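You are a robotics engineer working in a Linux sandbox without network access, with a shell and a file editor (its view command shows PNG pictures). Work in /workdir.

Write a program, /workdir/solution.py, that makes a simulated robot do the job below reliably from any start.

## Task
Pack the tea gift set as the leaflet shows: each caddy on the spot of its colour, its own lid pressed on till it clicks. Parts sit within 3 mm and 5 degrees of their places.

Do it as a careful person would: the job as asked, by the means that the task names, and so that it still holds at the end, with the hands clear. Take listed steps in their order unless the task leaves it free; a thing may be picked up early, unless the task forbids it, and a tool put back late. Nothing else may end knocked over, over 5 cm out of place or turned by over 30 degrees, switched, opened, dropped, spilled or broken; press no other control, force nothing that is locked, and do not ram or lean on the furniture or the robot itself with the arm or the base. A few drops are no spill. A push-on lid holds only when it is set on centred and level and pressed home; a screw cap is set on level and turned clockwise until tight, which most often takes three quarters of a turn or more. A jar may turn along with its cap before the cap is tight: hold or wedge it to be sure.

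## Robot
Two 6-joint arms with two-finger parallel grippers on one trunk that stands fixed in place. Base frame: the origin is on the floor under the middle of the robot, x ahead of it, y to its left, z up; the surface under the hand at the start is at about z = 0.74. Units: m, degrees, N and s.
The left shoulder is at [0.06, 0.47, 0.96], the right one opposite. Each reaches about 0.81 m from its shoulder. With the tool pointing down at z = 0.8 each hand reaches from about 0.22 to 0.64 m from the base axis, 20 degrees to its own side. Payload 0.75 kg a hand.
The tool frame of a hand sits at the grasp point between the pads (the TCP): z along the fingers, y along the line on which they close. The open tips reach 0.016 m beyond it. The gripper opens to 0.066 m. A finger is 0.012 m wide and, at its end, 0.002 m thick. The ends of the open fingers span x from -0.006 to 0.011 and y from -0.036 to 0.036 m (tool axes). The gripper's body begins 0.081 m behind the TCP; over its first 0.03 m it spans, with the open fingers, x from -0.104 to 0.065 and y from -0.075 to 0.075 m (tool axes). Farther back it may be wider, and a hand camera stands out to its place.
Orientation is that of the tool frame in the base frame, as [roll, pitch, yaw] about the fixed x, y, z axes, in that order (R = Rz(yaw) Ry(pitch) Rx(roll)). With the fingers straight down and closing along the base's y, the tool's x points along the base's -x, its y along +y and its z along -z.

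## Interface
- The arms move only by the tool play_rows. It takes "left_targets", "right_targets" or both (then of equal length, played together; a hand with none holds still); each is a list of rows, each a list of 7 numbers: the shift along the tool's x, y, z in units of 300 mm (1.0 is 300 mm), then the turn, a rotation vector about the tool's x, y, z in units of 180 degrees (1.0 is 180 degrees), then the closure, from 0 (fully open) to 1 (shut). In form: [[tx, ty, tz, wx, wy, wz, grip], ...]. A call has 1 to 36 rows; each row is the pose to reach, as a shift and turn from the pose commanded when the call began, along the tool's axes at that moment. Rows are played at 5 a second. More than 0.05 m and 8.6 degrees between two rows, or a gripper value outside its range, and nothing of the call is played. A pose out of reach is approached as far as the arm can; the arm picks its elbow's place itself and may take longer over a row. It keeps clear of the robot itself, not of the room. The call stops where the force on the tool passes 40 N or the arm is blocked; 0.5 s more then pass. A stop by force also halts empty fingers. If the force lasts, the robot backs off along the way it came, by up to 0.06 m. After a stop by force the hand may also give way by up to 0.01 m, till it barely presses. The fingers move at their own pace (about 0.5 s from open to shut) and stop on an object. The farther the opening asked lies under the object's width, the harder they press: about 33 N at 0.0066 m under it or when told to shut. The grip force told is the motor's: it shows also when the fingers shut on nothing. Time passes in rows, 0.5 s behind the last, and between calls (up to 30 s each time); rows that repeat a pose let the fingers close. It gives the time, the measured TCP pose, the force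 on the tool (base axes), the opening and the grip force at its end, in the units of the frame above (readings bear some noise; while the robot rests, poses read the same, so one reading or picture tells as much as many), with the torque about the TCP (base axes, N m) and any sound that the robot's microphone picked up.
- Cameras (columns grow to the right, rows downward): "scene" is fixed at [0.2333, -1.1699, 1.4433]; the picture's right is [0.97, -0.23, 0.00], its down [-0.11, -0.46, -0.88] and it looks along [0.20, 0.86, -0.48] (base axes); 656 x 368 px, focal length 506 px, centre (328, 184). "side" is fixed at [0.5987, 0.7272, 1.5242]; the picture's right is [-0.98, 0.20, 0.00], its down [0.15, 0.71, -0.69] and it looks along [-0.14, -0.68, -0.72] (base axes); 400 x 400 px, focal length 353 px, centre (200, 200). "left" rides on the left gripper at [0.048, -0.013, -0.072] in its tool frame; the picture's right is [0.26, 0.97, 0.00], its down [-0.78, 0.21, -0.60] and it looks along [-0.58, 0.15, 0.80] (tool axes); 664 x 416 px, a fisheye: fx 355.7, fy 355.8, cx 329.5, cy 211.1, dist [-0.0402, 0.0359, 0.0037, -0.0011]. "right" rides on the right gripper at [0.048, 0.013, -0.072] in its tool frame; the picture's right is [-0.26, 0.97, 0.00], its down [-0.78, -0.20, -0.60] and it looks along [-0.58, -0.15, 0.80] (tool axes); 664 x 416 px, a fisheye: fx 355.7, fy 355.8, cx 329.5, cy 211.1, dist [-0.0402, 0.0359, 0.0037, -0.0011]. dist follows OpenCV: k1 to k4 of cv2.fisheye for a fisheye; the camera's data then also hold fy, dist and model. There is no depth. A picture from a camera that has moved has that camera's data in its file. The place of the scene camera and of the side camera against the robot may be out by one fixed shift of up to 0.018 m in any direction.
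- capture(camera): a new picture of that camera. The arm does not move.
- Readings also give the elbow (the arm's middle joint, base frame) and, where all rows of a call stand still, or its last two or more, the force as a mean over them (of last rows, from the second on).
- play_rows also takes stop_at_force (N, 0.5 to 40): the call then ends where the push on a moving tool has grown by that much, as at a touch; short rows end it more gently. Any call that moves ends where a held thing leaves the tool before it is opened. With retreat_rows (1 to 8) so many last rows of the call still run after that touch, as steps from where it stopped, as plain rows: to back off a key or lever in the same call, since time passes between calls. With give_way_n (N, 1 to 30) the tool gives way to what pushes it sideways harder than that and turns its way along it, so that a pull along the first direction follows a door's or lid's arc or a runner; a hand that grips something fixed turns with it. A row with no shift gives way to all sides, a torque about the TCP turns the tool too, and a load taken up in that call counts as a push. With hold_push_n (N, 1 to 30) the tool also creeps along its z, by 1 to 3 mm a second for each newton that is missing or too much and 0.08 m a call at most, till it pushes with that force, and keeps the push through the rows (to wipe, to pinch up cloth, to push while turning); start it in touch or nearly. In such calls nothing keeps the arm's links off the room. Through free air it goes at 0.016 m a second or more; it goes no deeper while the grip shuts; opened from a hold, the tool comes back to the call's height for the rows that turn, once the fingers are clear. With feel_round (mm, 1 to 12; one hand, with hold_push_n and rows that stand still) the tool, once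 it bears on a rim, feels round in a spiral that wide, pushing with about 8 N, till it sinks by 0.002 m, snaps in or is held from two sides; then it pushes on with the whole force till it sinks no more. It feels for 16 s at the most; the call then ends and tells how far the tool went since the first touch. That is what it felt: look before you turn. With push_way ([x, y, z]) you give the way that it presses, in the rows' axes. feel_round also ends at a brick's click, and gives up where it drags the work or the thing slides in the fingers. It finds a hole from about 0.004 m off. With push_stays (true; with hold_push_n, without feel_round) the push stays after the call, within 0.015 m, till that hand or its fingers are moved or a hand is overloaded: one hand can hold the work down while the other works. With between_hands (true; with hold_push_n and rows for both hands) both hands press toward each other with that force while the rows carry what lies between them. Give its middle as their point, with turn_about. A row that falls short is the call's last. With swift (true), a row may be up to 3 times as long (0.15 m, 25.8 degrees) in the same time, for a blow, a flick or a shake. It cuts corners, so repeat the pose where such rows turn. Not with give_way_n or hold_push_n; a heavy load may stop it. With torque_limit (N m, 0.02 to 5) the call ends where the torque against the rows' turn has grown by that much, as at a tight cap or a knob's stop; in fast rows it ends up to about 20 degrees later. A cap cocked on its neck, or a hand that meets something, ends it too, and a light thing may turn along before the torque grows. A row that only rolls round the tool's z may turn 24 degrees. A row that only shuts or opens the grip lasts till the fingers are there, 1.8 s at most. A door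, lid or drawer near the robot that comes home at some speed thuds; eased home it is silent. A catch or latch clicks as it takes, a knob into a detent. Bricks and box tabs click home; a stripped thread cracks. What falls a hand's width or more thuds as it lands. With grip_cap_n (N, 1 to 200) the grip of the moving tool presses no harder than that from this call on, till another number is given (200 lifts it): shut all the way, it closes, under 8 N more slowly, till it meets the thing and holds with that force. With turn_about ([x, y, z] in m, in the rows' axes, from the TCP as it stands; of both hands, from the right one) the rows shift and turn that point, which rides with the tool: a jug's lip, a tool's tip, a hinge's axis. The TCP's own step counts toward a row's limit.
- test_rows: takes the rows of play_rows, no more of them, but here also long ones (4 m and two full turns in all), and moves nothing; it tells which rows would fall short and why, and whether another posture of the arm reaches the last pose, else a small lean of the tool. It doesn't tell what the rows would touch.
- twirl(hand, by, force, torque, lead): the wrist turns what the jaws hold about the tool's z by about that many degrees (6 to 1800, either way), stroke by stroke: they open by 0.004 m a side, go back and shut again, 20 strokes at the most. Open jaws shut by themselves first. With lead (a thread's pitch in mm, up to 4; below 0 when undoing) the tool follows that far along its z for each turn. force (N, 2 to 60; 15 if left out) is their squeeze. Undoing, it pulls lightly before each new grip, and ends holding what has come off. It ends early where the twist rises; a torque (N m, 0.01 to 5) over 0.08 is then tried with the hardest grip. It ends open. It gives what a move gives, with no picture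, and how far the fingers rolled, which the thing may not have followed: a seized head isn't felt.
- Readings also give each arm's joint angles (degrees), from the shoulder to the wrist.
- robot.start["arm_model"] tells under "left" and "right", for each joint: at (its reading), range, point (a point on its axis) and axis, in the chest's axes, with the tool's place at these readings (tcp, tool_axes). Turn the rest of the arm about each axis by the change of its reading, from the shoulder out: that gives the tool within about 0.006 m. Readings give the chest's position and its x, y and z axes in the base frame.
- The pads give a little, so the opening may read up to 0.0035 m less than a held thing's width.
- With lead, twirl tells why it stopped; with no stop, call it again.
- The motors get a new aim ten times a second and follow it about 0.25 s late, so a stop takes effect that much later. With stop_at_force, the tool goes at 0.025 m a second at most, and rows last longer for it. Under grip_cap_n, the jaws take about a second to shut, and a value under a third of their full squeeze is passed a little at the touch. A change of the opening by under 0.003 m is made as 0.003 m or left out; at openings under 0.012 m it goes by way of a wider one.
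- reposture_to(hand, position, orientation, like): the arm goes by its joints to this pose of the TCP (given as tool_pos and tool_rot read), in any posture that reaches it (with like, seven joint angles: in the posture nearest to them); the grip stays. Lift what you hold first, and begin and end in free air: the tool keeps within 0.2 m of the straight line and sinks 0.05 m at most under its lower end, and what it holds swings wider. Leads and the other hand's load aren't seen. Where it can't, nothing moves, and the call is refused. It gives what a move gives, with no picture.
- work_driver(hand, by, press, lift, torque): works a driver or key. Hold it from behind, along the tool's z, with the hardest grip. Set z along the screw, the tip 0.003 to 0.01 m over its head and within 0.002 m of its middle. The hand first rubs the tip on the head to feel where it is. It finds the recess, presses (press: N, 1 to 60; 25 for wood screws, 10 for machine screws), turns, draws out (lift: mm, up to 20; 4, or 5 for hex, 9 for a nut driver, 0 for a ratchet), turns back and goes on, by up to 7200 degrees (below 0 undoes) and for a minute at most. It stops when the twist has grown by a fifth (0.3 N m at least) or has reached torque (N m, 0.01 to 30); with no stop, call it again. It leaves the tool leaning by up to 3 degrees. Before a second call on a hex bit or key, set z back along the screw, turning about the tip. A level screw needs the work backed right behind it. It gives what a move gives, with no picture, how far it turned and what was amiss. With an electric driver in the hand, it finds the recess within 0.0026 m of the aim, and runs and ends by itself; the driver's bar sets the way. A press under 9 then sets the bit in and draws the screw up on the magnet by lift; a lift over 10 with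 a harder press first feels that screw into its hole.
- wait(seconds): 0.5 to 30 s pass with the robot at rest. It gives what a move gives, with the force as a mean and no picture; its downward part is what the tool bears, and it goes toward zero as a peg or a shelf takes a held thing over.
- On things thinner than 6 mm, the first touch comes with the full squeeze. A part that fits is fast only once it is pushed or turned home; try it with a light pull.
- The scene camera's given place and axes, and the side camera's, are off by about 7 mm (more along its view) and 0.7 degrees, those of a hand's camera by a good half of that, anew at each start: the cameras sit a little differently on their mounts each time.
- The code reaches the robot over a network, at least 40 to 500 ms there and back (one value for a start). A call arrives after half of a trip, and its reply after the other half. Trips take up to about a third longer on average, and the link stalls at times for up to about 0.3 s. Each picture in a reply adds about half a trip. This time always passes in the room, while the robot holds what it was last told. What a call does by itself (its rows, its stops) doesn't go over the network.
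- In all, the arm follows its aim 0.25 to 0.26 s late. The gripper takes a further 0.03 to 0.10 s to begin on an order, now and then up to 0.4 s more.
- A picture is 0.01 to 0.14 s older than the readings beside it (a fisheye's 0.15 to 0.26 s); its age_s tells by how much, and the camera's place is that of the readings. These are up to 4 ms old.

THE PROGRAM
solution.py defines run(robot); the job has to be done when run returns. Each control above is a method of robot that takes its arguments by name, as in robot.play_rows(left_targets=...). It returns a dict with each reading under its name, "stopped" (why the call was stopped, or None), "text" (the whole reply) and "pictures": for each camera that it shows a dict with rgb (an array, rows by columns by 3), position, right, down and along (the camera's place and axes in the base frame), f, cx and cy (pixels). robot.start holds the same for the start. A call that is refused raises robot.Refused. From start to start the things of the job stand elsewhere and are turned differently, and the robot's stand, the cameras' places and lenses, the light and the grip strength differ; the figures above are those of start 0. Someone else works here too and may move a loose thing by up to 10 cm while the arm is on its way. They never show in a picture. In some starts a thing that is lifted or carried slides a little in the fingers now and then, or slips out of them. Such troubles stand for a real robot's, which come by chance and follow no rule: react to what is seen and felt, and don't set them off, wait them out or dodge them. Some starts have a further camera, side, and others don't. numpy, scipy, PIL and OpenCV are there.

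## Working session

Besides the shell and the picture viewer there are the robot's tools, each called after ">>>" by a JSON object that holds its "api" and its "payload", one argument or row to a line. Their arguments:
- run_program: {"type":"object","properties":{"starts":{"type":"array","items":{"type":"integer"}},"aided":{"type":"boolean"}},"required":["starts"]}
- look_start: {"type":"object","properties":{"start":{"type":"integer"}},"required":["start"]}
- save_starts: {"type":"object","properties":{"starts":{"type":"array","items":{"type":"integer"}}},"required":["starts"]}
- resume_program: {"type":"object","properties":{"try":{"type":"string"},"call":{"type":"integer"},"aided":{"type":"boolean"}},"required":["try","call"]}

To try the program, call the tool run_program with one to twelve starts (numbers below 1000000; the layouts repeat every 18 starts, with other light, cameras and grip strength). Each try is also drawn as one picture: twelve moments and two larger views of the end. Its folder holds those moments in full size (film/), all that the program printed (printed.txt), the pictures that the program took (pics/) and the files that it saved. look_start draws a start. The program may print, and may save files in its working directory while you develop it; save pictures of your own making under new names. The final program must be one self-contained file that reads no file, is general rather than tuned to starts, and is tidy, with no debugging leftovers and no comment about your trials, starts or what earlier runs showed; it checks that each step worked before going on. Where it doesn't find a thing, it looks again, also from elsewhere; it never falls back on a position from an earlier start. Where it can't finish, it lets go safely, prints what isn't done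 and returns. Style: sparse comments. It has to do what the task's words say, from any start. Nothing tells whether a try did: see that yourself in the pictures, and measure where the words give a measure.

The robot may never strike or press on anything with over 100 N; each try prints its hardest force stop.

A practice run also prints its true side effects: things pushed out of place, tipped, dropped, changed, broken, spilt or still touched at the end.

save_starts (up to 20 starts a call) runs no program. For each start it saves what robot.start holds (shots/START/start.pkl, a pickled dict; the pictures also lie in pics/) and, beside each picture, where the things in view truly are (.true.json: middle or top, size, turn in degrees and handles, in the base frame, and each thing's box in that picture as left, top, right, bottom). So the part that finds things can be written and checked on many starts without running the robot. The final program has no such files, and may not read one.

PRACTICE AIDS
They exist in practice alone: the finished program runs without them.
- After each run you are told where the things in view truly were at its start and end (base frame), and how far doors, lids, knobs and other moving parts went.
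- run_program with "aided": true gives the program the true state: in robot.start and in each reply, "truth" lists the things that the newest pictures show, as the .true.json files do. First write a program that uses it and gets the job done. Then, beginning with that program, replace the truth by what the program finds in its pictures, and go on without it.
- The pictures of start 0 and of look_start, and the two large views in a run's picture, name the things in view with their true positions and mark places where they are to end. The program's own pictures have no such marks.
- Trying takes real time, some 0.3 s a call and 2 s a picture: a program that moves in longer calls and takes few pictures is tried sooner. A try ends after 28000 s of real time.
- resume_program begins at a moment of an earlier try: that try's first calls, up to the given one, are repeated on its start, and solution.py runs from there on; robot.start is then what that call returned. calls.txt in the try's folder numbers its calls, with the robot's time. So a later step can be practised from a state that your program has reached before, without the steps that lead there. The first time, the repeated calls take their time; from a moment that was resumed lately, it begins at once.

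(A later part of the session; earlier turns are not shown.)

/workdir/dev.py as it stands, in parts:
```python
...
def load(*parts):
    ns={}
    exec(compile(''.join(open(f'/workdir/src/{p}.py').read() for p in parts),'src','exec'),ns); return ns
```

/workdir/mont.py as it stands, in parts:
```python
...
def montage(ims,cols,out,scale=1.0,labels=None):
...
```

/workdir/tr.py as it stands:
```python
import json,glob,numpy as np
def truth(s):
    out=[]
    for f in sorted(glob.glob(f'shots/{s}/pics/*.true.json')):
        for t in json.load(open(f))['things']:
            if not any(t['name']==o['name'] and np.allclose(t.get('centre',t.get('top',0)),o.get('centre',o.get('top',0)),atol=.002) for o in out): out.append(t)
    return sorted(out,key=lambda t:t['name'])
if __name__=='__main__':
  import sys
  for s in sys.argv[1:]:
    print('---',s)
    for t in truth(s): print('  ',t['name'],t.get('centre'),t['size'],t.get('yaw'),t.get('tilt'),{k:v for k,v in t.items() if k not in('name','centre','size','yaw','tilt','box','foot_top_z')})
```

```bash
cd /workdir && for f in cal0.py ba.py t3.py t4.py t5.py t6.py exp/e2.py; do echo "#### $f"; cat $f; done; rm -f cal1.pkl; df -h . | tail -1
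```

```text
#### cal0.py
from dev import *
globals().update(load('a_geom','p0_palette','b_shape','c_vision'))
from mont import montage
np.set_printoptions(precision=4,suppress=True,linewidth=200)
def campose(p): 
    R=np.column_stack([p['right'],p['down'],p['along']]); u,_,v=np.linalg.svd(R); return pose(p['position'],u@v)
TP=dict(bx=74,by=140,bz=4,ox=69.5,oy=135.5,ix=66,iy=132,wz=36,ch=2.5,cz=5,fz=5,sx=33,p=66,sr=20,rx=33,rr=16.5)
def tray(P):
    g=type('o',(),P); g.fz=g.bz+0.1; s=Shape()
    s.box((-g.bx,g.bx),(-g.by,g.by),(0,g.bz),'red')
    s.box((-g.ix,g.ix),(-g.iy,g.iy),(g.bz,g.fz),'cream')
    for sg in(-1,1):
        prof=[(0,g.bz),(1,g.bz),(1,g.wz-g.cz),(2,g.wz),(0,g.wz)]
        X=[g.ix,g.ox,g.ox-g.ch]; Y=[g.iy,g.oy,g.oy-g.ch]
        s.prism([(sg*X[k],-Y[k],z) for k,z in prof],[(sg*X[k],Y[k],z) for k,z in prof],'gold')
        s.prism([(-X[k],sg*Y[k],z) for k,z in prof],[(X[k],sg*Y[k],z) for k,z in prof],'gold')
        s.box((-6,6),sorted((sg*g.iy,sg*(g.iy-6))),(g.fz,g.wz),'hidden',edges=False)
        for k in(-1,0,1): s.box(sorted((sg*g.ix,sg*(g.ix-6))),(k*g.p-6,k*g.p+6),(g.fz,g.wz),'hidden',edges=False)
    for k,c in enumerate(('black','orange','blue','green')):
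        s.cone((g.fz,g.fz+.05),(g.sr,g.sr),c,at=(g.sx,(k-1.5)*g.p),rims=(1,))
    return s.done(6)
def draw(view,edges,scale=2,gamma=0.75):
    im=cv2.resize((255*(view.raw[:,:,::-1]/255.)**gamma).astype(np.uint8),None,fx=scale,fy=scale,interpolation=cv2.INTER_CUBIC)
    for e in edges:
        if e.view is not view or not len(e.points): continue
        px=view.project(apply(e.body.world,e.points)); ok=np.zeros(len(px),int)
        ok[e.found]=1+(np.abs(e.residuals()[0])<1.5)
        for p,o in zip(px,ok): cv2.circle(im,tuple(np.round(((p+.5)*scale-.5)*16).astype(int)),int(10*scale),[(0,0,255),(0,255,255),(0,255,0)][o],-1,cv2.LINE_AA,4)
    return im
def spots(view):
    t=tones(view.rgb); out={}
    for c in('green','blue','orange','black'):
        m=(misfit(t,MATERIAL[c])<12).astype(np.uint8); cream=(misfit(t,MATERIAL['cream'])<12)
        n,lab,st,ce=cv2.connectedComponentsWithStats(m)
        for i in range(1,n):
            if st[i,4]<80: continue
            mm=(lab==i).astype(np.uint8); ring=cv2.dilate(mm,np.ones((9,9)))-cv2.dilate(mm,np.ones((5,5)))
            if cream[ring>0].mean()>0.85 and st[i,1]>2: out.setdefault(c,[]).append(ce[i])
    return out
#### ba.py
from cal0 import *
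from scipy.spatial import cKDTree
def bundle(items,build,P,free,reach,use=None,verbose=True,iters=3,extra=None,intr=False):
    """items: list of dict(view, key); build(P,key)->list of (name,T,shape)"""
    keys=list({it['key'] for it in items})
    def scenes(P): return {k:build(P,k) for k in keys}
    S=scenes(P); h=0.002
    dS={n:scenes({**P,n:P[n]+h}) for n in free}
    n=len(free)+3*intr; H=np.eye(n)*0.05; b=np.zeros(n); rows=[]
    for it in items:
        v=it['view']; bodies=[Frame(T,shape=s) for _,T,s in S[it['key']]]
        occl=it.get('occl',[])
        it['edges']=[]; R=[];JC=[];JP=[]
        for bi,body in enumerate(bodies):
            if use and not use(S[it['key']][bi][0]): continue
            e=Edges(v,body,bodies+occl,reach); it['edges'].append(e)
            if e.found.sum()<3: continue
            r,g,w=e.residuals()
            pts=body.shape.outline(apply(inv(body.T),v.eye))[0]
            idx=cKDTree(pts).query(e.points[e.found])[1]
            jp=np.zeros((len(r),n))
            for k,nm in enumerate(free):
                _,T2,s2=dS[nm][it['key']][bi]
                p2=s2.outline(apply(inv(T2),v.eye))[0]
                if len(p2)!=len(pts): continue
                d=(apply(T2,p2[idx])-w)/h
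                d[np.linalg.norm(d,axis=1)>0.02]=0
                jp[:,k]=(d*g).sum(1)
            if intr:
                nr=e.normals[e.found]; jp[:,-3:-1]=nr; jp[:,-1]=((e.pixels[e.found]-v.centre)*nr).sum(1)/355
            R.append(r);JP.append(jp);JC.append(-np.hstack([g,np.cross(w-v.eye,g)]))
        if R: rows.append((it,np.concatenate(R),np.vstack(JC),np.vstack(JP)))
    grp={}
    for row in rows: grp.setdefault(id(row[0]['view'].frame),[]).append(row)
    rows=[(g[0][0],np.concatenate([x[1] for x in g]),np.vstack([x[2] for x in g]),np.vstack([x[3] for x in g])) for g in grp.values()]
    dp=np.zeros(n); dcs=[np.zeros(6) for _ in rows]
    for width in np.geomspace(reach/2,max(.5,reach/6),6):
        H=np.eye(n)*0.3; b=np.zeros(n); st=[]
        for (it,r,jc,jp),dc in zip(rows,dcs):
            res=r+jc@dc+jp@dp; w=1/np.square(1+np.square(res/(2*width)))
            A=(jc.T*w)@jc+np.linalg.inv(it.get('cov',spread(20,20,20,4,4,4))); B=(jc.T*w)@jp; bc=-jc.T@(w*r)
            if 'mean' in it: bc=bc+np.linalg.inv(it['cov'])@gap(it['mean'],it['view'].frame.T)
            Ai=np.linalg.inv(A); H+=(jp.T*w)@jp-B.T@Ai@B; b+=-jp.T@(w*r)-B.T@Ai@bc; st.append((Ai,B,bc))
        dp=np.linalg.solve(H,b); dcs=[Ai@(bc-B@dp) for Ai,B,bc in st]
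    allr=np.concatenate([r+jc@dc+jp@dp for (it,r,jc,jp),dc in zip(rows,dcs)])
    for (it,*_),dc,(Ai,_,_) in zip(rows,dcs,st): it['view'].frame.T=nudged(it['view'].frame.T,dc); it['post']=Ai
    P={**P,**{k:P[k]+d for k,d in zip(free,dp)}}
    if intr:
        for it in items: it['view'].centre+=dp[-3:-1]; it['view'].focal+=dp[-1]
        print('intr',dp[-3:])
    if verbose:
        sd=np.sqrt(np.diag(np.linalg.inv(H)))
        print('n',len(allr),'mad',1.48*np.median(abs(allr)),' '.join(f'{k}={P[k]:.2f}({s:.2f})' for k,s in zip(free,sd)))
    return P
OFF={s:(0,0) for s in range(18)}; OFF.update({1:(0,-.05),3:(.05,0),16:(.05,0),6:(0,-.1),11:(0,-.1),7:(.05,-.1),17:(.05,.05)})
def plate(L,notches,g,top):
    s=Shape(); cuts=[-L/2]+[n+d for n in notches for d in(-g.nw,g.nw)]+[L/2]
    for a,b in zip(cuts[::2],cuts[1::2]):
        a0=a+(g.dc if a==-L/2 else 0); b0=b-(g.dc if b==L/2 else 0)
        o=[(a0,0),(b0,0),(b,g.dz),(b,g.dh),(a,g.dh),(a,g.dz)]
        s.prism([(x,-g.dt,z) for x,z in o],[(x,g.dt,z) for x,z in o],'red')
    for n in notches:
        s.box((n-g.nw,n+g.nw),(-g.dt,g.dt),(0,16) if top else (16,g.dh),'red')
        s.box((n-6,n+6),(-2,2),(16,g.dh+.5) if top else (0,16),'hidden',edges=False)
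    return s.done(5)
def holder(L,g):
    s=Shape()
    for sg in(-1,1): s.box((-L,L),sorted((sg*g.hi,sg*g.ho)),(0,g.hz),'holder')
    return s.done(5)
P0=dict(TP,tx=525,ty=-20,tz=0,mx0=290,mx1=660,my0=-500,my1=430,mz=9,LL=263,SL=130,nw=2,dc=3,dz=5,dh=32,dt=1.5,hi=2,ho=8,hz=12,hl=66,hs=32)
def world(P,key):
    g=type('o',(),P); o=np.array([*OFF[key%18],MAT_Z])
    out=[('tray',pose(o+np.array([g.tx,g.ty,g.tz])*MM),tray(P)),
     ('mat',pose(o),Shape().box((g.mx0,g.mx1),(g.my0,g.my1),(-g.mz,0),'mat').done(12)),
     ('table',pose(o),Shape().box((270,900),(-700,1200),(-30,-g.mz),'table',edges=False).done(12)),
     ('long',pose(o+[.485,-.22,0]),plate(g.LL,(-g.p,0,g.p),g,True)),('hl',pose(o+[.485,-.22,0]),holder(g.hl,g))]
    sp=plate(g.SL,(0,),g,False); hs=holder(g.hs,g)
    for x in(.33,.37,.41): out+=[('short',pose(o+[x,-.02,0],rot_z(-90)),sp),('hs',pose(o+[x,-.02,0],rot_z(-90)),hs)]
    return out
def save(fn,P,items):
    pickle.dump((P,[{**{k:v for k,v in it.items() if k not in('view','edges','occl')},'T':it['view'].frame.T,'rgb':it['view'].raw} for it in items]),open(fn,'wb'))
INTR=dict(f=355.7,fy=355.8,cx=329.5,cy=211.1,dist=[-0.0402,0.0359,0.0037,-0.0011])
def restore(fn):
    P,items=pickle.load(open(fn,'rb'))
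    for it in items: it['view']=View(dict(INTR,rgb=it.pop('rgb')),Frame(it['T'],cov=spread(20,20,20,4,4,4)))
    return P,items
#### t3.py
from ba import *
P,items=pickle.load(open('cal2.pkl','rb'))
good=[it for it in items if it['frac']>0.45]
SH={'left':np.array([0.06,0.47,0.96]),'right':np.array([0.06,-0.47,0.96])}
def chain(side,q):
    """axes, points of 6 joints and tool pose"""
    q1,q2,_,q4,q5,q6,q7=q; sg=1 if side=='right' else -1
    R=rot_z(sg*q1); p=SH[side].copy(); ax=[sg*UP]; pt=[p]
    ax.append(R[:,1]); pt.append(p); R=R@rot_y(q2); p=p+R@[0.06,0,0.3]
    ax.append(R[:,1]); pt.append(p); R=R@rot_y(q4); p=p+R@[0,0,0.3]
    ax.append(sg*R[:,2]); pt.append(p); R=R@rot_z(sg*q5)
    ax.append(R[:,1]); pt.append(p); R=R@rot_y(q6)
    ax.append(sg*R[:,2]); pt.append(p); R=R@rot_z(sg*q7); p=p+R@[0,0,0.1997]
    return np.array(ax),np.array(pt),pose(p,R)
S=np.array([1e3]*3+[1/DEG]*3)
if __name__=='__main__':
  for side in('left','right'):
    D=[];M=[]
    for it in good:
        if it['side']!=side: continue
        d=it['d']; T=pose(d[side+'_tool_pos'],Rotation.from_euler('xyz',d[side+'_tool_rot'],degrees=True).as_matrix())
        ax,pt,F=chain(side,d[side+'_joint angles']); D.append(gap(T,F)*S); m=inv(T)@it['read']; M.append([*m[:3,3]*1e3,*rotvec(m[:3,:3])/DEG])
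    print(side,'fk',np.mean(D,0),np.std(D,0)); print('mount',np.mean(M,0),np.std(M,0))
  for key in(0,1,7,17):
    for side in('left','right'):
        I=[it for it in good if it['key']==key and it['side']==side]
        E=np.array([gap(it['T'],it['read'])*S for it in I])
        print(key,side,E.mean(0).round(2),E.std(0).round(2),'post',np.median([np.sqrt(np.diag(it['post']))*S*.3 for it in I],0).round(2))
#### t4.py
from t3 import *
def jac(ax,pt,c): return np.vstack([np.cross(ax,c-pt).T,ax.T])
def torques(ax,pt,F):
    ms=[(0.8,(pt[1]+pt[2])/2,1),(0.6,(pt[2]+pt[3])/2,2),(0.4,pt[3]+0.05*F[:3,2],4),(0.6,pt[3]+0.1*F[:3,2]-0.01*F[:3,0],5)]
    t=np.zeros(6)
    for m,c,last in ms:
        for j in range(last+1): t[j]+=ax[j]@np.cross(c-pt[j],[0,0,-9.81*m])
    return t
def design(it,prev,kind):
    side=it['side']; q=np.array(it['d'][side+'_joint angles']); ax,pt,F=chain(side,q); c=it['read'][:3,3]
    J=jac(ax,pt,c); cols=[J*DEG]; R=F[:3,:3]
    Mt=np.kron(np.eye(2),R)@np.diag([MM]*3+[DEG]*3); cols.append(Mt)
    tau=torques(ax,pt,F)
    if 'g' in kind: cols.append((J*tau*DEG)[:,1:5])
    if 'b' in kind:
        dq=np.delete(q-prev,2); cols.append(J*np.clip(dq/1.,-1,1)*DEG)
    if 's' in kind: cols.append((J*np.tanh(tau/0.05)*DEG)[:,3:5])
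    if 'q' in kind: cols.append(J*(np.delete(q,2)-[45,40,50,0,70,45])/57.3*DEG)
    if 'B' in kind: cols.append(np.vstack([np.hstack([np.eye(3)*MM,np.cross(np.eye(3),c-pt[0]).T*DEG]),np.hstack([np.zeros((3,3)),np.eye(3)*DEG])]))
    return np.hstack(cols)
W=np.array([1/0.3e-3]*3+[1/(0.06*DEG)]*3)
if __name__=='__main__':
 for kind in('','g','b','gb','gs','gq','gB','gbsqB'):
  print('==',kind)
  for key in(0,1,7,17):
    for side in('left','right'):
        I=[it for it in items if it['key']==key and it['side']==side]
        A=[];y=[]
        for a,b in zip(I[:-1],I[1:]):
            if b['frac']<0.45: continue
            A.append(design(b,np.array(a['d'][side+'_joint angles']),kind)*W[:,None]); y.append(gap(b['T'],b['read'])*W)
        A=np.vstack(A); y=np.concatenate(y)
        x=np.linalg.solve(A.T@A+np.eye(A.shape[1])/9,A.T@y); r=((y-A@x).reshape(-1,6)/W*S)
        print(key,side[0],r.std(0).round(2),x.round(2) if kind in('','gb') else '')
#### t5.py
from t4 import *
def design2(it,kind):
    A=design(it,None,'B')
    side=it['side']; q=np.array(it['d'][side+'_joint angles']); ax,pt,F=chain(side,q); c=it['read'][:3,3]
    J=jac(ax,pt,c); tau=torques(ax,pt,F)
    cols=[A[:,:12]]
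    if 'T' in kind: cols.append(A[:,12:15]*3)
    if 'R' in kind: cols.append(A[:,15:18])
    if 'g' in kind: cols.append((J*tau*DEG)[:,1:5]*0.05)
    if 'L' in kind: cols.append(np.vstack([np.array([unit(pt[2]-pt[1]),unit(pt[3]-pt[2])]).T*MM,np.zeros((3,2))]))
    return np.hstack(cols)
for kind in('T','TR','Tg','TL','L'):
  print('==',kind)
  for key in(0,1,7,17):
    for side in('left','right'):
        I=[it for it in items if it['key']==key and it['side']==side and it['frac']>0.45]
        A=np.vstack([design2(b,kind)*W[:,None] for b in I]); y=np.concatenate([gap(b['T'],b['read'])*W for b in I])
        x=np.linalg.solve(A.T@A+np.eye(A.shape[1])/25,A.T@y); r=((y-A@x).reshape(-1,6)/W*S)
        print(key,side[0],r.std(0).round(2),x.round(2) if kind in('T','Tg') else x[12:].round(2))
#### t6.py
from ba import *
def tp(d,side): return pose(d[side+'_tool_pos'],Rotation.from_euler('xyz',d[side+'_tool_rot'],degrees=True).as_matrix())
def finger(g,sg):
    s=Shape()
    a=[(g.xa,0,g.zt),(g.xb,0,g.zt),(g.xb,sg*g.t0,g.zt),(g.xa,sg*g.t0,g.zt)]
    b=[(g.xc,sg*g.y1,-25),(g.xd,sg*g.y1,-25),(g.xd,sg*g.t1,-25),(g.xc,sg*g.t1,-25)]
    s.prism(a,b,'finger')
    o=[(g.xc-1,-24),(g.xd+1,-24),(38,-36),(40,-50),(30,-75),(-24,-75)]
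    s.prism([(x,-sg*1,z) for x,z in o],[(x,sg*22,z) for x,z in o],'hidden',edges=False)
    return s.done(2)
def hand(P,key):
    g=type('o',(),P)
    return [('f',pose((0,sg*(key/2+g.w*MM),0)),finger(g,sg)) for sg in(-1,1)]
MOUNT={}
items=[]
import collections
M=collections.defaultdict(list)
for s in range(18):
    d=pickle.load(open(f'shots/{s}/start.pkl','rb'))
    for side in('left','right'): M[side].append(inv(tp(d,side))@campose(d['pictures'][side]))
for side in M:
    MOUNT[side]=pose(np.mean([m[:3,3] for m in M[side]],0),Rotation.from_matrix([m[:3,:3] for m in M[side]]).mean().as_matrix()); print(MOUNT[side])
for s in range(18):
    d=pickle.load(open(f'shots/{s}/start.pkl','rb'))
    for side in('left','right'):
        cam=Frame(MOUNT[side],cov=spread(3,3,3,.35,.35,.35))
        pics=[(d['pictures'][side],0.066)]
        if s in(0,1,7,17):
            pics+=[(x['pictures'][side],x['read'][side+'_width']) for x in pickle.load(open(f'runs/003_start{s}/log.pkl','rb')) if x['tag']=='finger' and side in x['pictures']]
        for p,w in pics: items.append(dict(view=View(p,cam),key=w,s=s,side=side,cov=cam.cov/9,mean=MOUNT[side]))
P=dict(xa=-1.5,xb=7,zt=16.5,t0=0.8,xc=-9,xd=22,t1=9,w=0,y1=0)
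if __name__=='__main__':
    for it in items:
        if it['key']==0.066:
            W=[Frame(T,shape=sh) for _,T,sh in hand(P,it['key'])]; c=it['view'].frame; c.T=MOUNT[it['side']]; fit([it['view']],W,W,[c],(40,20))
    for k,r in enumerate((20,12,8,5,4,3,3,3,3)): P=bundle(items,hand,P,('xa xb xc xd t1 zt'+(' t0 w y1' if k>3 else '')).split(),r)
    G=np.array([gap(it['view'].frame.T,it['mean'])*[1e3,1e3,1e3,57.3,57.3,57.3] for it in items if it['key']==0.066]); print(G.mean(0),G.std(0))
    for it in items:
        if it['key']==0.0: print(it['s'],it['side'],gap(it['view'].frame.T,it['mean'])*[1e3,1e3,1e3,57.3,57.3,57.3])
    ims=[draw(it['view'],it['edges'],1.5,0.6) for it in items if it['s']==17]
    montage([ims[k] for k in(0,3,6,11)],2,'v/a.png',0.8)
#### exp/e2.py
def run(robot):
    A={'left':Arm(robot,'left'),'right':Arm(robot,'right')}
    keep('start',robot.start)
    rng=np.random.default_rng(5)
    ld=[t for t in robot.start['truth'] if t['name']=='long divider'][0]['centre']
    tray=np.array([ld[0]+0.04,ld[1]+0.2,0.76])
    park={'left':[0.3,0.45,1.0],'right':[0.3,-0.45,1.0]}
    t0=time.time()
    A['right'].go(park['right'],tool(0,0))
    for side in ('left','right'):
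        a=A[side]; n=0
        while n<24:
            tg=tray+rng.uniform(-1,1,3)*[0.02,0.06,0]
            az=azto(side,tg)+rng.uniform(-60,60); lean=rng.uniform(-15,40)
            p,R=aim(side,tg,rng.uniform(0.14,0.3),az,lean,rng.uniform(-20,20),rng.uniform(15,30))
            low=min((p+R@np.array(c))[2] for c in [(0,0.04,0.016),(0,-0.04,0.016),(0.07,0.08,-0.08),(0.07,-0.08,-0.08),(-0.11,0.05,-0.08),(-0.11,-0.05,-0.08)])
            if wristdist(side,p,R)>0.595 or low<0.835 or p[0]>0.58: continue
            a.go(p,R,0.,step=0.04,astep=8,hold=4)
            r=robot.capture(camera=side); keep('tray',r,a); LOG[-1]['read']=a.last; n+=1
        print(side,time.time()-t0)
        p=np.array([0.42,0.3 if side=='left' else -0.13,0.86]) if side=='left' else np.array([0.36,-0.2,0.9])
        a.go(p+[0,0,0.05],tool(0,0),0.,hold=2)
        for g in (0,0.25,0.5,0.75,1.0):
            a.go(g=g,hold=4)
            r=robot.capture(camera=side); keep('finger',r,a); LOG[-1]['read']=a.last
        a.go(g=0.,hold=2)
        if side=='left':
            for name in ('blue tea caddy','tea cup','blue caddy lid'):
                c=[t for t in robot.start['truth'] if t['name']==name][0]['centre']
                for lean,dist in ((0,0.16),(25,0.17),(45,0.22)):
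                    p,R=aim(side,c,dist,azto(side,c),lean,0,28)
                    low=min((p+R@np.array(c_))[2] for c_ in [(0,0.04,0.016),(0,-0.04,0.016),(0.07,0.08,-0.08),(0.07,-0.08,-0.08)])
                    p[2]+=max(0,0.832-low)
                    if wristdist(side,p,R)>0.6: continue
                    a.go(p,R,0.,hold=4)
                    r=robot.capture(camera=side); keep(name,r,a); LOG[-1]['read']=a.last
        a.go(a.p+[-0.03,0,0.05]); a.go(park[side],tool(0,0))
    print(time.time()-t0)
    dump()
/dev/vda        252G  2.0G   80G   3% /
```

View /workdir/start0/pics/000_scene.png

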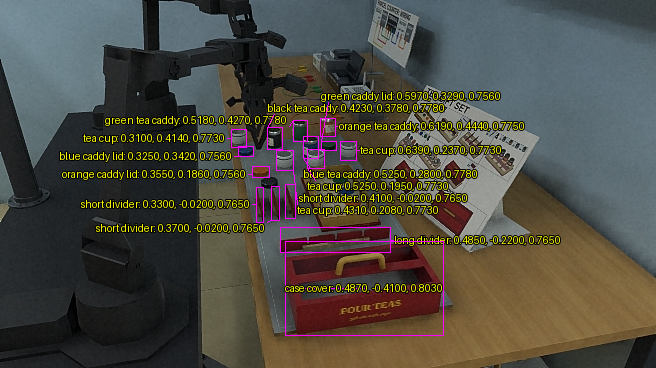

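```bash
cd /workdir && python tr.py 0 1 3 17
```

```text
--- 0
   black tea caddy [0.423, 0.378, 0.778] [0.048, 0.048, 0.058] -74.0 0 {}
   blue caddy lid [0.325, 0.342, 0.756] [0.048, 0.048, 0.014] -86.0 0 {}
   blue tea caddy [0.525, 0.28, 0.778] [0.048, 0.048, 0.058] -90.0 0 {}
   case cover [0.487, -0.41, 0.803] [0.28, 0.148, 0.108] -1.0 0 {}
   green caddy lid [0.597, 0.329, 0.756] [0.048, 0.048, 0.014] 73.0 0 {}
   green tea caddy [0.518, 0.427, 0.778] [0.048, 0.048, 0.058] -141.0 0 {}
   long divider [0.485, -0.22, 0.765] [0.263, 0.003, 0.032] 0.0 0 {}
   orange caddy lid [0.355, 0.186, 0.756] [0.048, 0.048, 0.014] -81.0 0 {}
   orange tea caddy [0.619, 0.444, 0.775] [0.048, 0.048, 0.058] 30.0 19 {}
   short divider [0.33, -0.02, 0.765] [0.13, 0.003, 0.032] -90.0 0 {}
   short divider [0.37, -0.02, 0.765] [0.13, 0.003, 0.032] -90.0 0 {}
   short divider [0.41, -0.02, 0.765] [0.13, 0.003, 0.032] -90.0 0 {}
   tea cup [0.639, 0.237, 0.773] [0.05, 0.05, 0.047] 40.0 0 {}
   tea cup [0.525, 0.195, 0.773] [0.05, 0.05, 0.047] -90.0 0 {}
   tea cup [0.431, 0.208, 0.773] [0.05, 0.05, 0.047] 61.0 0 {}
   tea cup [0.31, 0.414, 0.773] [0.05, 0.05, 0.047] 24.0 0 {}
--- 1
   black tea caddy [0.321, 0.222, 0.778] [0.048, 0.048, 0.058] -15.0 0 {}
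   blue caddy lid [0.466, 0.4, 0.752] [0.048, 0.048, 0.014] -1.0 12 {}
   blue tea caddy [0.679, 0.299, 0.775] [0.048, 0.048, 0.058] -165.0 19 {}
   case cover [0.518, -0.457, 0.803] [0.28, 0.148, 0.108] 172.0 0 {}
   green caddy lid [0.534, 0.313, 0.756] [0.048, 0.048, 0.014] -122.0 0 {}
   green tea caddy [0.445, 0.267, 0.778] [0.048, 0.048, 0.058] 146.0 0 {}
   long divider [0.485, -0.27, 0.765] [0.263, 0.003, 0.032] 0.0 0 {}
   orange caddy lid [0.579, 0.395, 0.753] [0.048, 0.048, 0.014] 111.0 14 {}
   orange tea caddy [0.441, 0.151, 0.778] [0.048, 0.048, 0.058] -26.0 0 {}
   short divider [0.33, -0.07, 0.765] [0.13, 0.003, 0.032] -90.0 0 {}
   short divider [0.37, -0.07, 0.765] [0.13, 0.003, 0.032] -90.0 0 {}
   short divider [0.41, -0.07, 0.765] [0.13, 0.003, 0.032] -90.0 0 {}
   tea cup [0.603, 0.164, 0.773] [0.05, 0.05, 0.047] 12.0 0 {}
   tea cup [0.399, 0.438, 0.763] [0.05, 0.05, 0.047] -15.0 87 {}
   tea cup [0.381, 0.043, 0.773] [0.05, 0.05, 0.047] 75.0 0 {}
   tea cup [0.345, -0.186, 0.773] [0.05, 0.05, 0.047] 54.0 0 {}
--- 3
   black tea caddy [0.574, 0.275, 0.778] [0.048, 0.048, 0.058] -62.0 0 {}
   blue caddy lid [0.442, 0.107, 0.756] [0.048, 0.048, 0.014] -39.0 0 {}
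   blue tea caddy [0.605, 0.446, 0.774] [0.048, 0.048, 0.058] -66.0 17 {}
   case cover [0.527, -0.434, 0.803] [0.28, 0.148, 0.108] -74.0 0 {}
   green caddy lid [0.657, 0.262, 0.756] [0.048, 0.048, 0.014] 3.0 0 {}
   green tea caddy [0.692, 0.453, 0.773] [0.048, 0.048, 0.058] -26.0 13 {}
   long divider [0.535, -0.22, 0.765] [0.263, 0.003, 0.032] 0.0 0 {}
   orange caddy lid [0.468, 0.399, 0.756] [0.048, 0.048, 0.014] 165.0 0 {}
   orange tea caddy [0.491, 0.296, 0.778] [0.048, 0.048, 0.058] 14.0 0 {}
   short divider [0.38, -0.02, 0.765] [0.13, 0.003, 0.032] -90.0 0 {}
   short divider [0.42, -0.02, 0.765] [0.13, 0.003, 0.032] -90.0 0 {}
   short divider [0.46, -0.02, 0.765] [0.13, 0.003, 0.032] -90.0 0 {}
   tea cup [0.764, 0.34, 0.763] [0.05, 0.05, 0.047] -106.0 87 {}
   tea cup [0.642, 0.176, 0.773] [0.05, 0.05, 0.047] 141.0 0 {}
   tea cup [0.36, 0.16, 0.773] [0.05, 0.05, 0.047] -115.0 0 {}
   tea cup [0.377, 0.263, 0.773] [0.05, 0.05, 0.047] 159.0 0 {}
--- 17
   black tea caddy [0.363, 0.356, 0.778] [0.048, 0.048, 0.058] 161.0 0 {}
   blue caddy lid [0.695, 0.487, 0.753] [0.048, 0.048, 0.014] -35.0 16 {}
   blue tea caddy [0.575, 0.33, 0.778] [0.048, 0.048, 0.058] -90.0 0 {}
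   case cover [0.507, -0.379, 0.803] [0.28, 0.148, 0.108] -136.0 0 {}
   green caddy lid [0.594, 0.423, 0.756] [0.048, 0.048, 0.014] 71.0 0 {}
   green tea caddy [0.535, 0.245, 0.778] [0.048, 0.048, 0.058] -109.0 0 {}
   long divider [0.535, -0.17, 0.765] [0.263, 0.003, 0.032] 0.0 0 {}
   orange caddy lid [0.506, 0.405, 0.756] [0.048, 0.048, 0.014] 58.0 0 {}
   orange tea caddy [0.483, 0.323, 0.778] [0.048, 0.048, 0.058] -162.0 0 {}
   short divider [0.38, 0.03, 0.765] [0.13, 0.003, 0.032] -90.0 0 {}
   short divider [0.42, 0.03, 0.765] [0.13, 0.003, 0.032] -90.0 0 {}
   short divider [0.46, 0.03, 0.765] [0.13, 0.003, 0.032] -90.0 0 {}
   tea cup [0.669, 0.286, 0.773] [0.05, 0.05, 0.047] -15.0 0 {}
   tea cup [0.368, 0.166, 0.773] [0.05, 0.05, 0.047] 103.0 0 {}
   tea cup [0.471, 0.532, 0.764] [0.05, 0.05, 0.047] 179.0 87 {}
   tea cup [0.415, 0.245, 0.773] [0.05, 0.05, 0.047] -90.0 0 {}
```

```bash
cd /workdir && cat > t7.py <<'E'
from ba import *
ims=[];lab=[]
for s in (0,1):
    for x in pickle.load(open(f'runs/003_start{s}/log.pkl','rb')):
        if x['tag'] in('blue tea caddy','tea cup','blue caddy lid'):
            ims.append(x['pictures']['left']['rgb'][:,:,::-1]); lab.append(f"{s} {x['tag']}")
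print(len(ims))
montage(ims[:9],3,'v/a.png',1.0,lab[:9]); montage(ims[9:],3,'v/b.png',1.0,lab[9:])
E
python t7.py
```

```text
15
```

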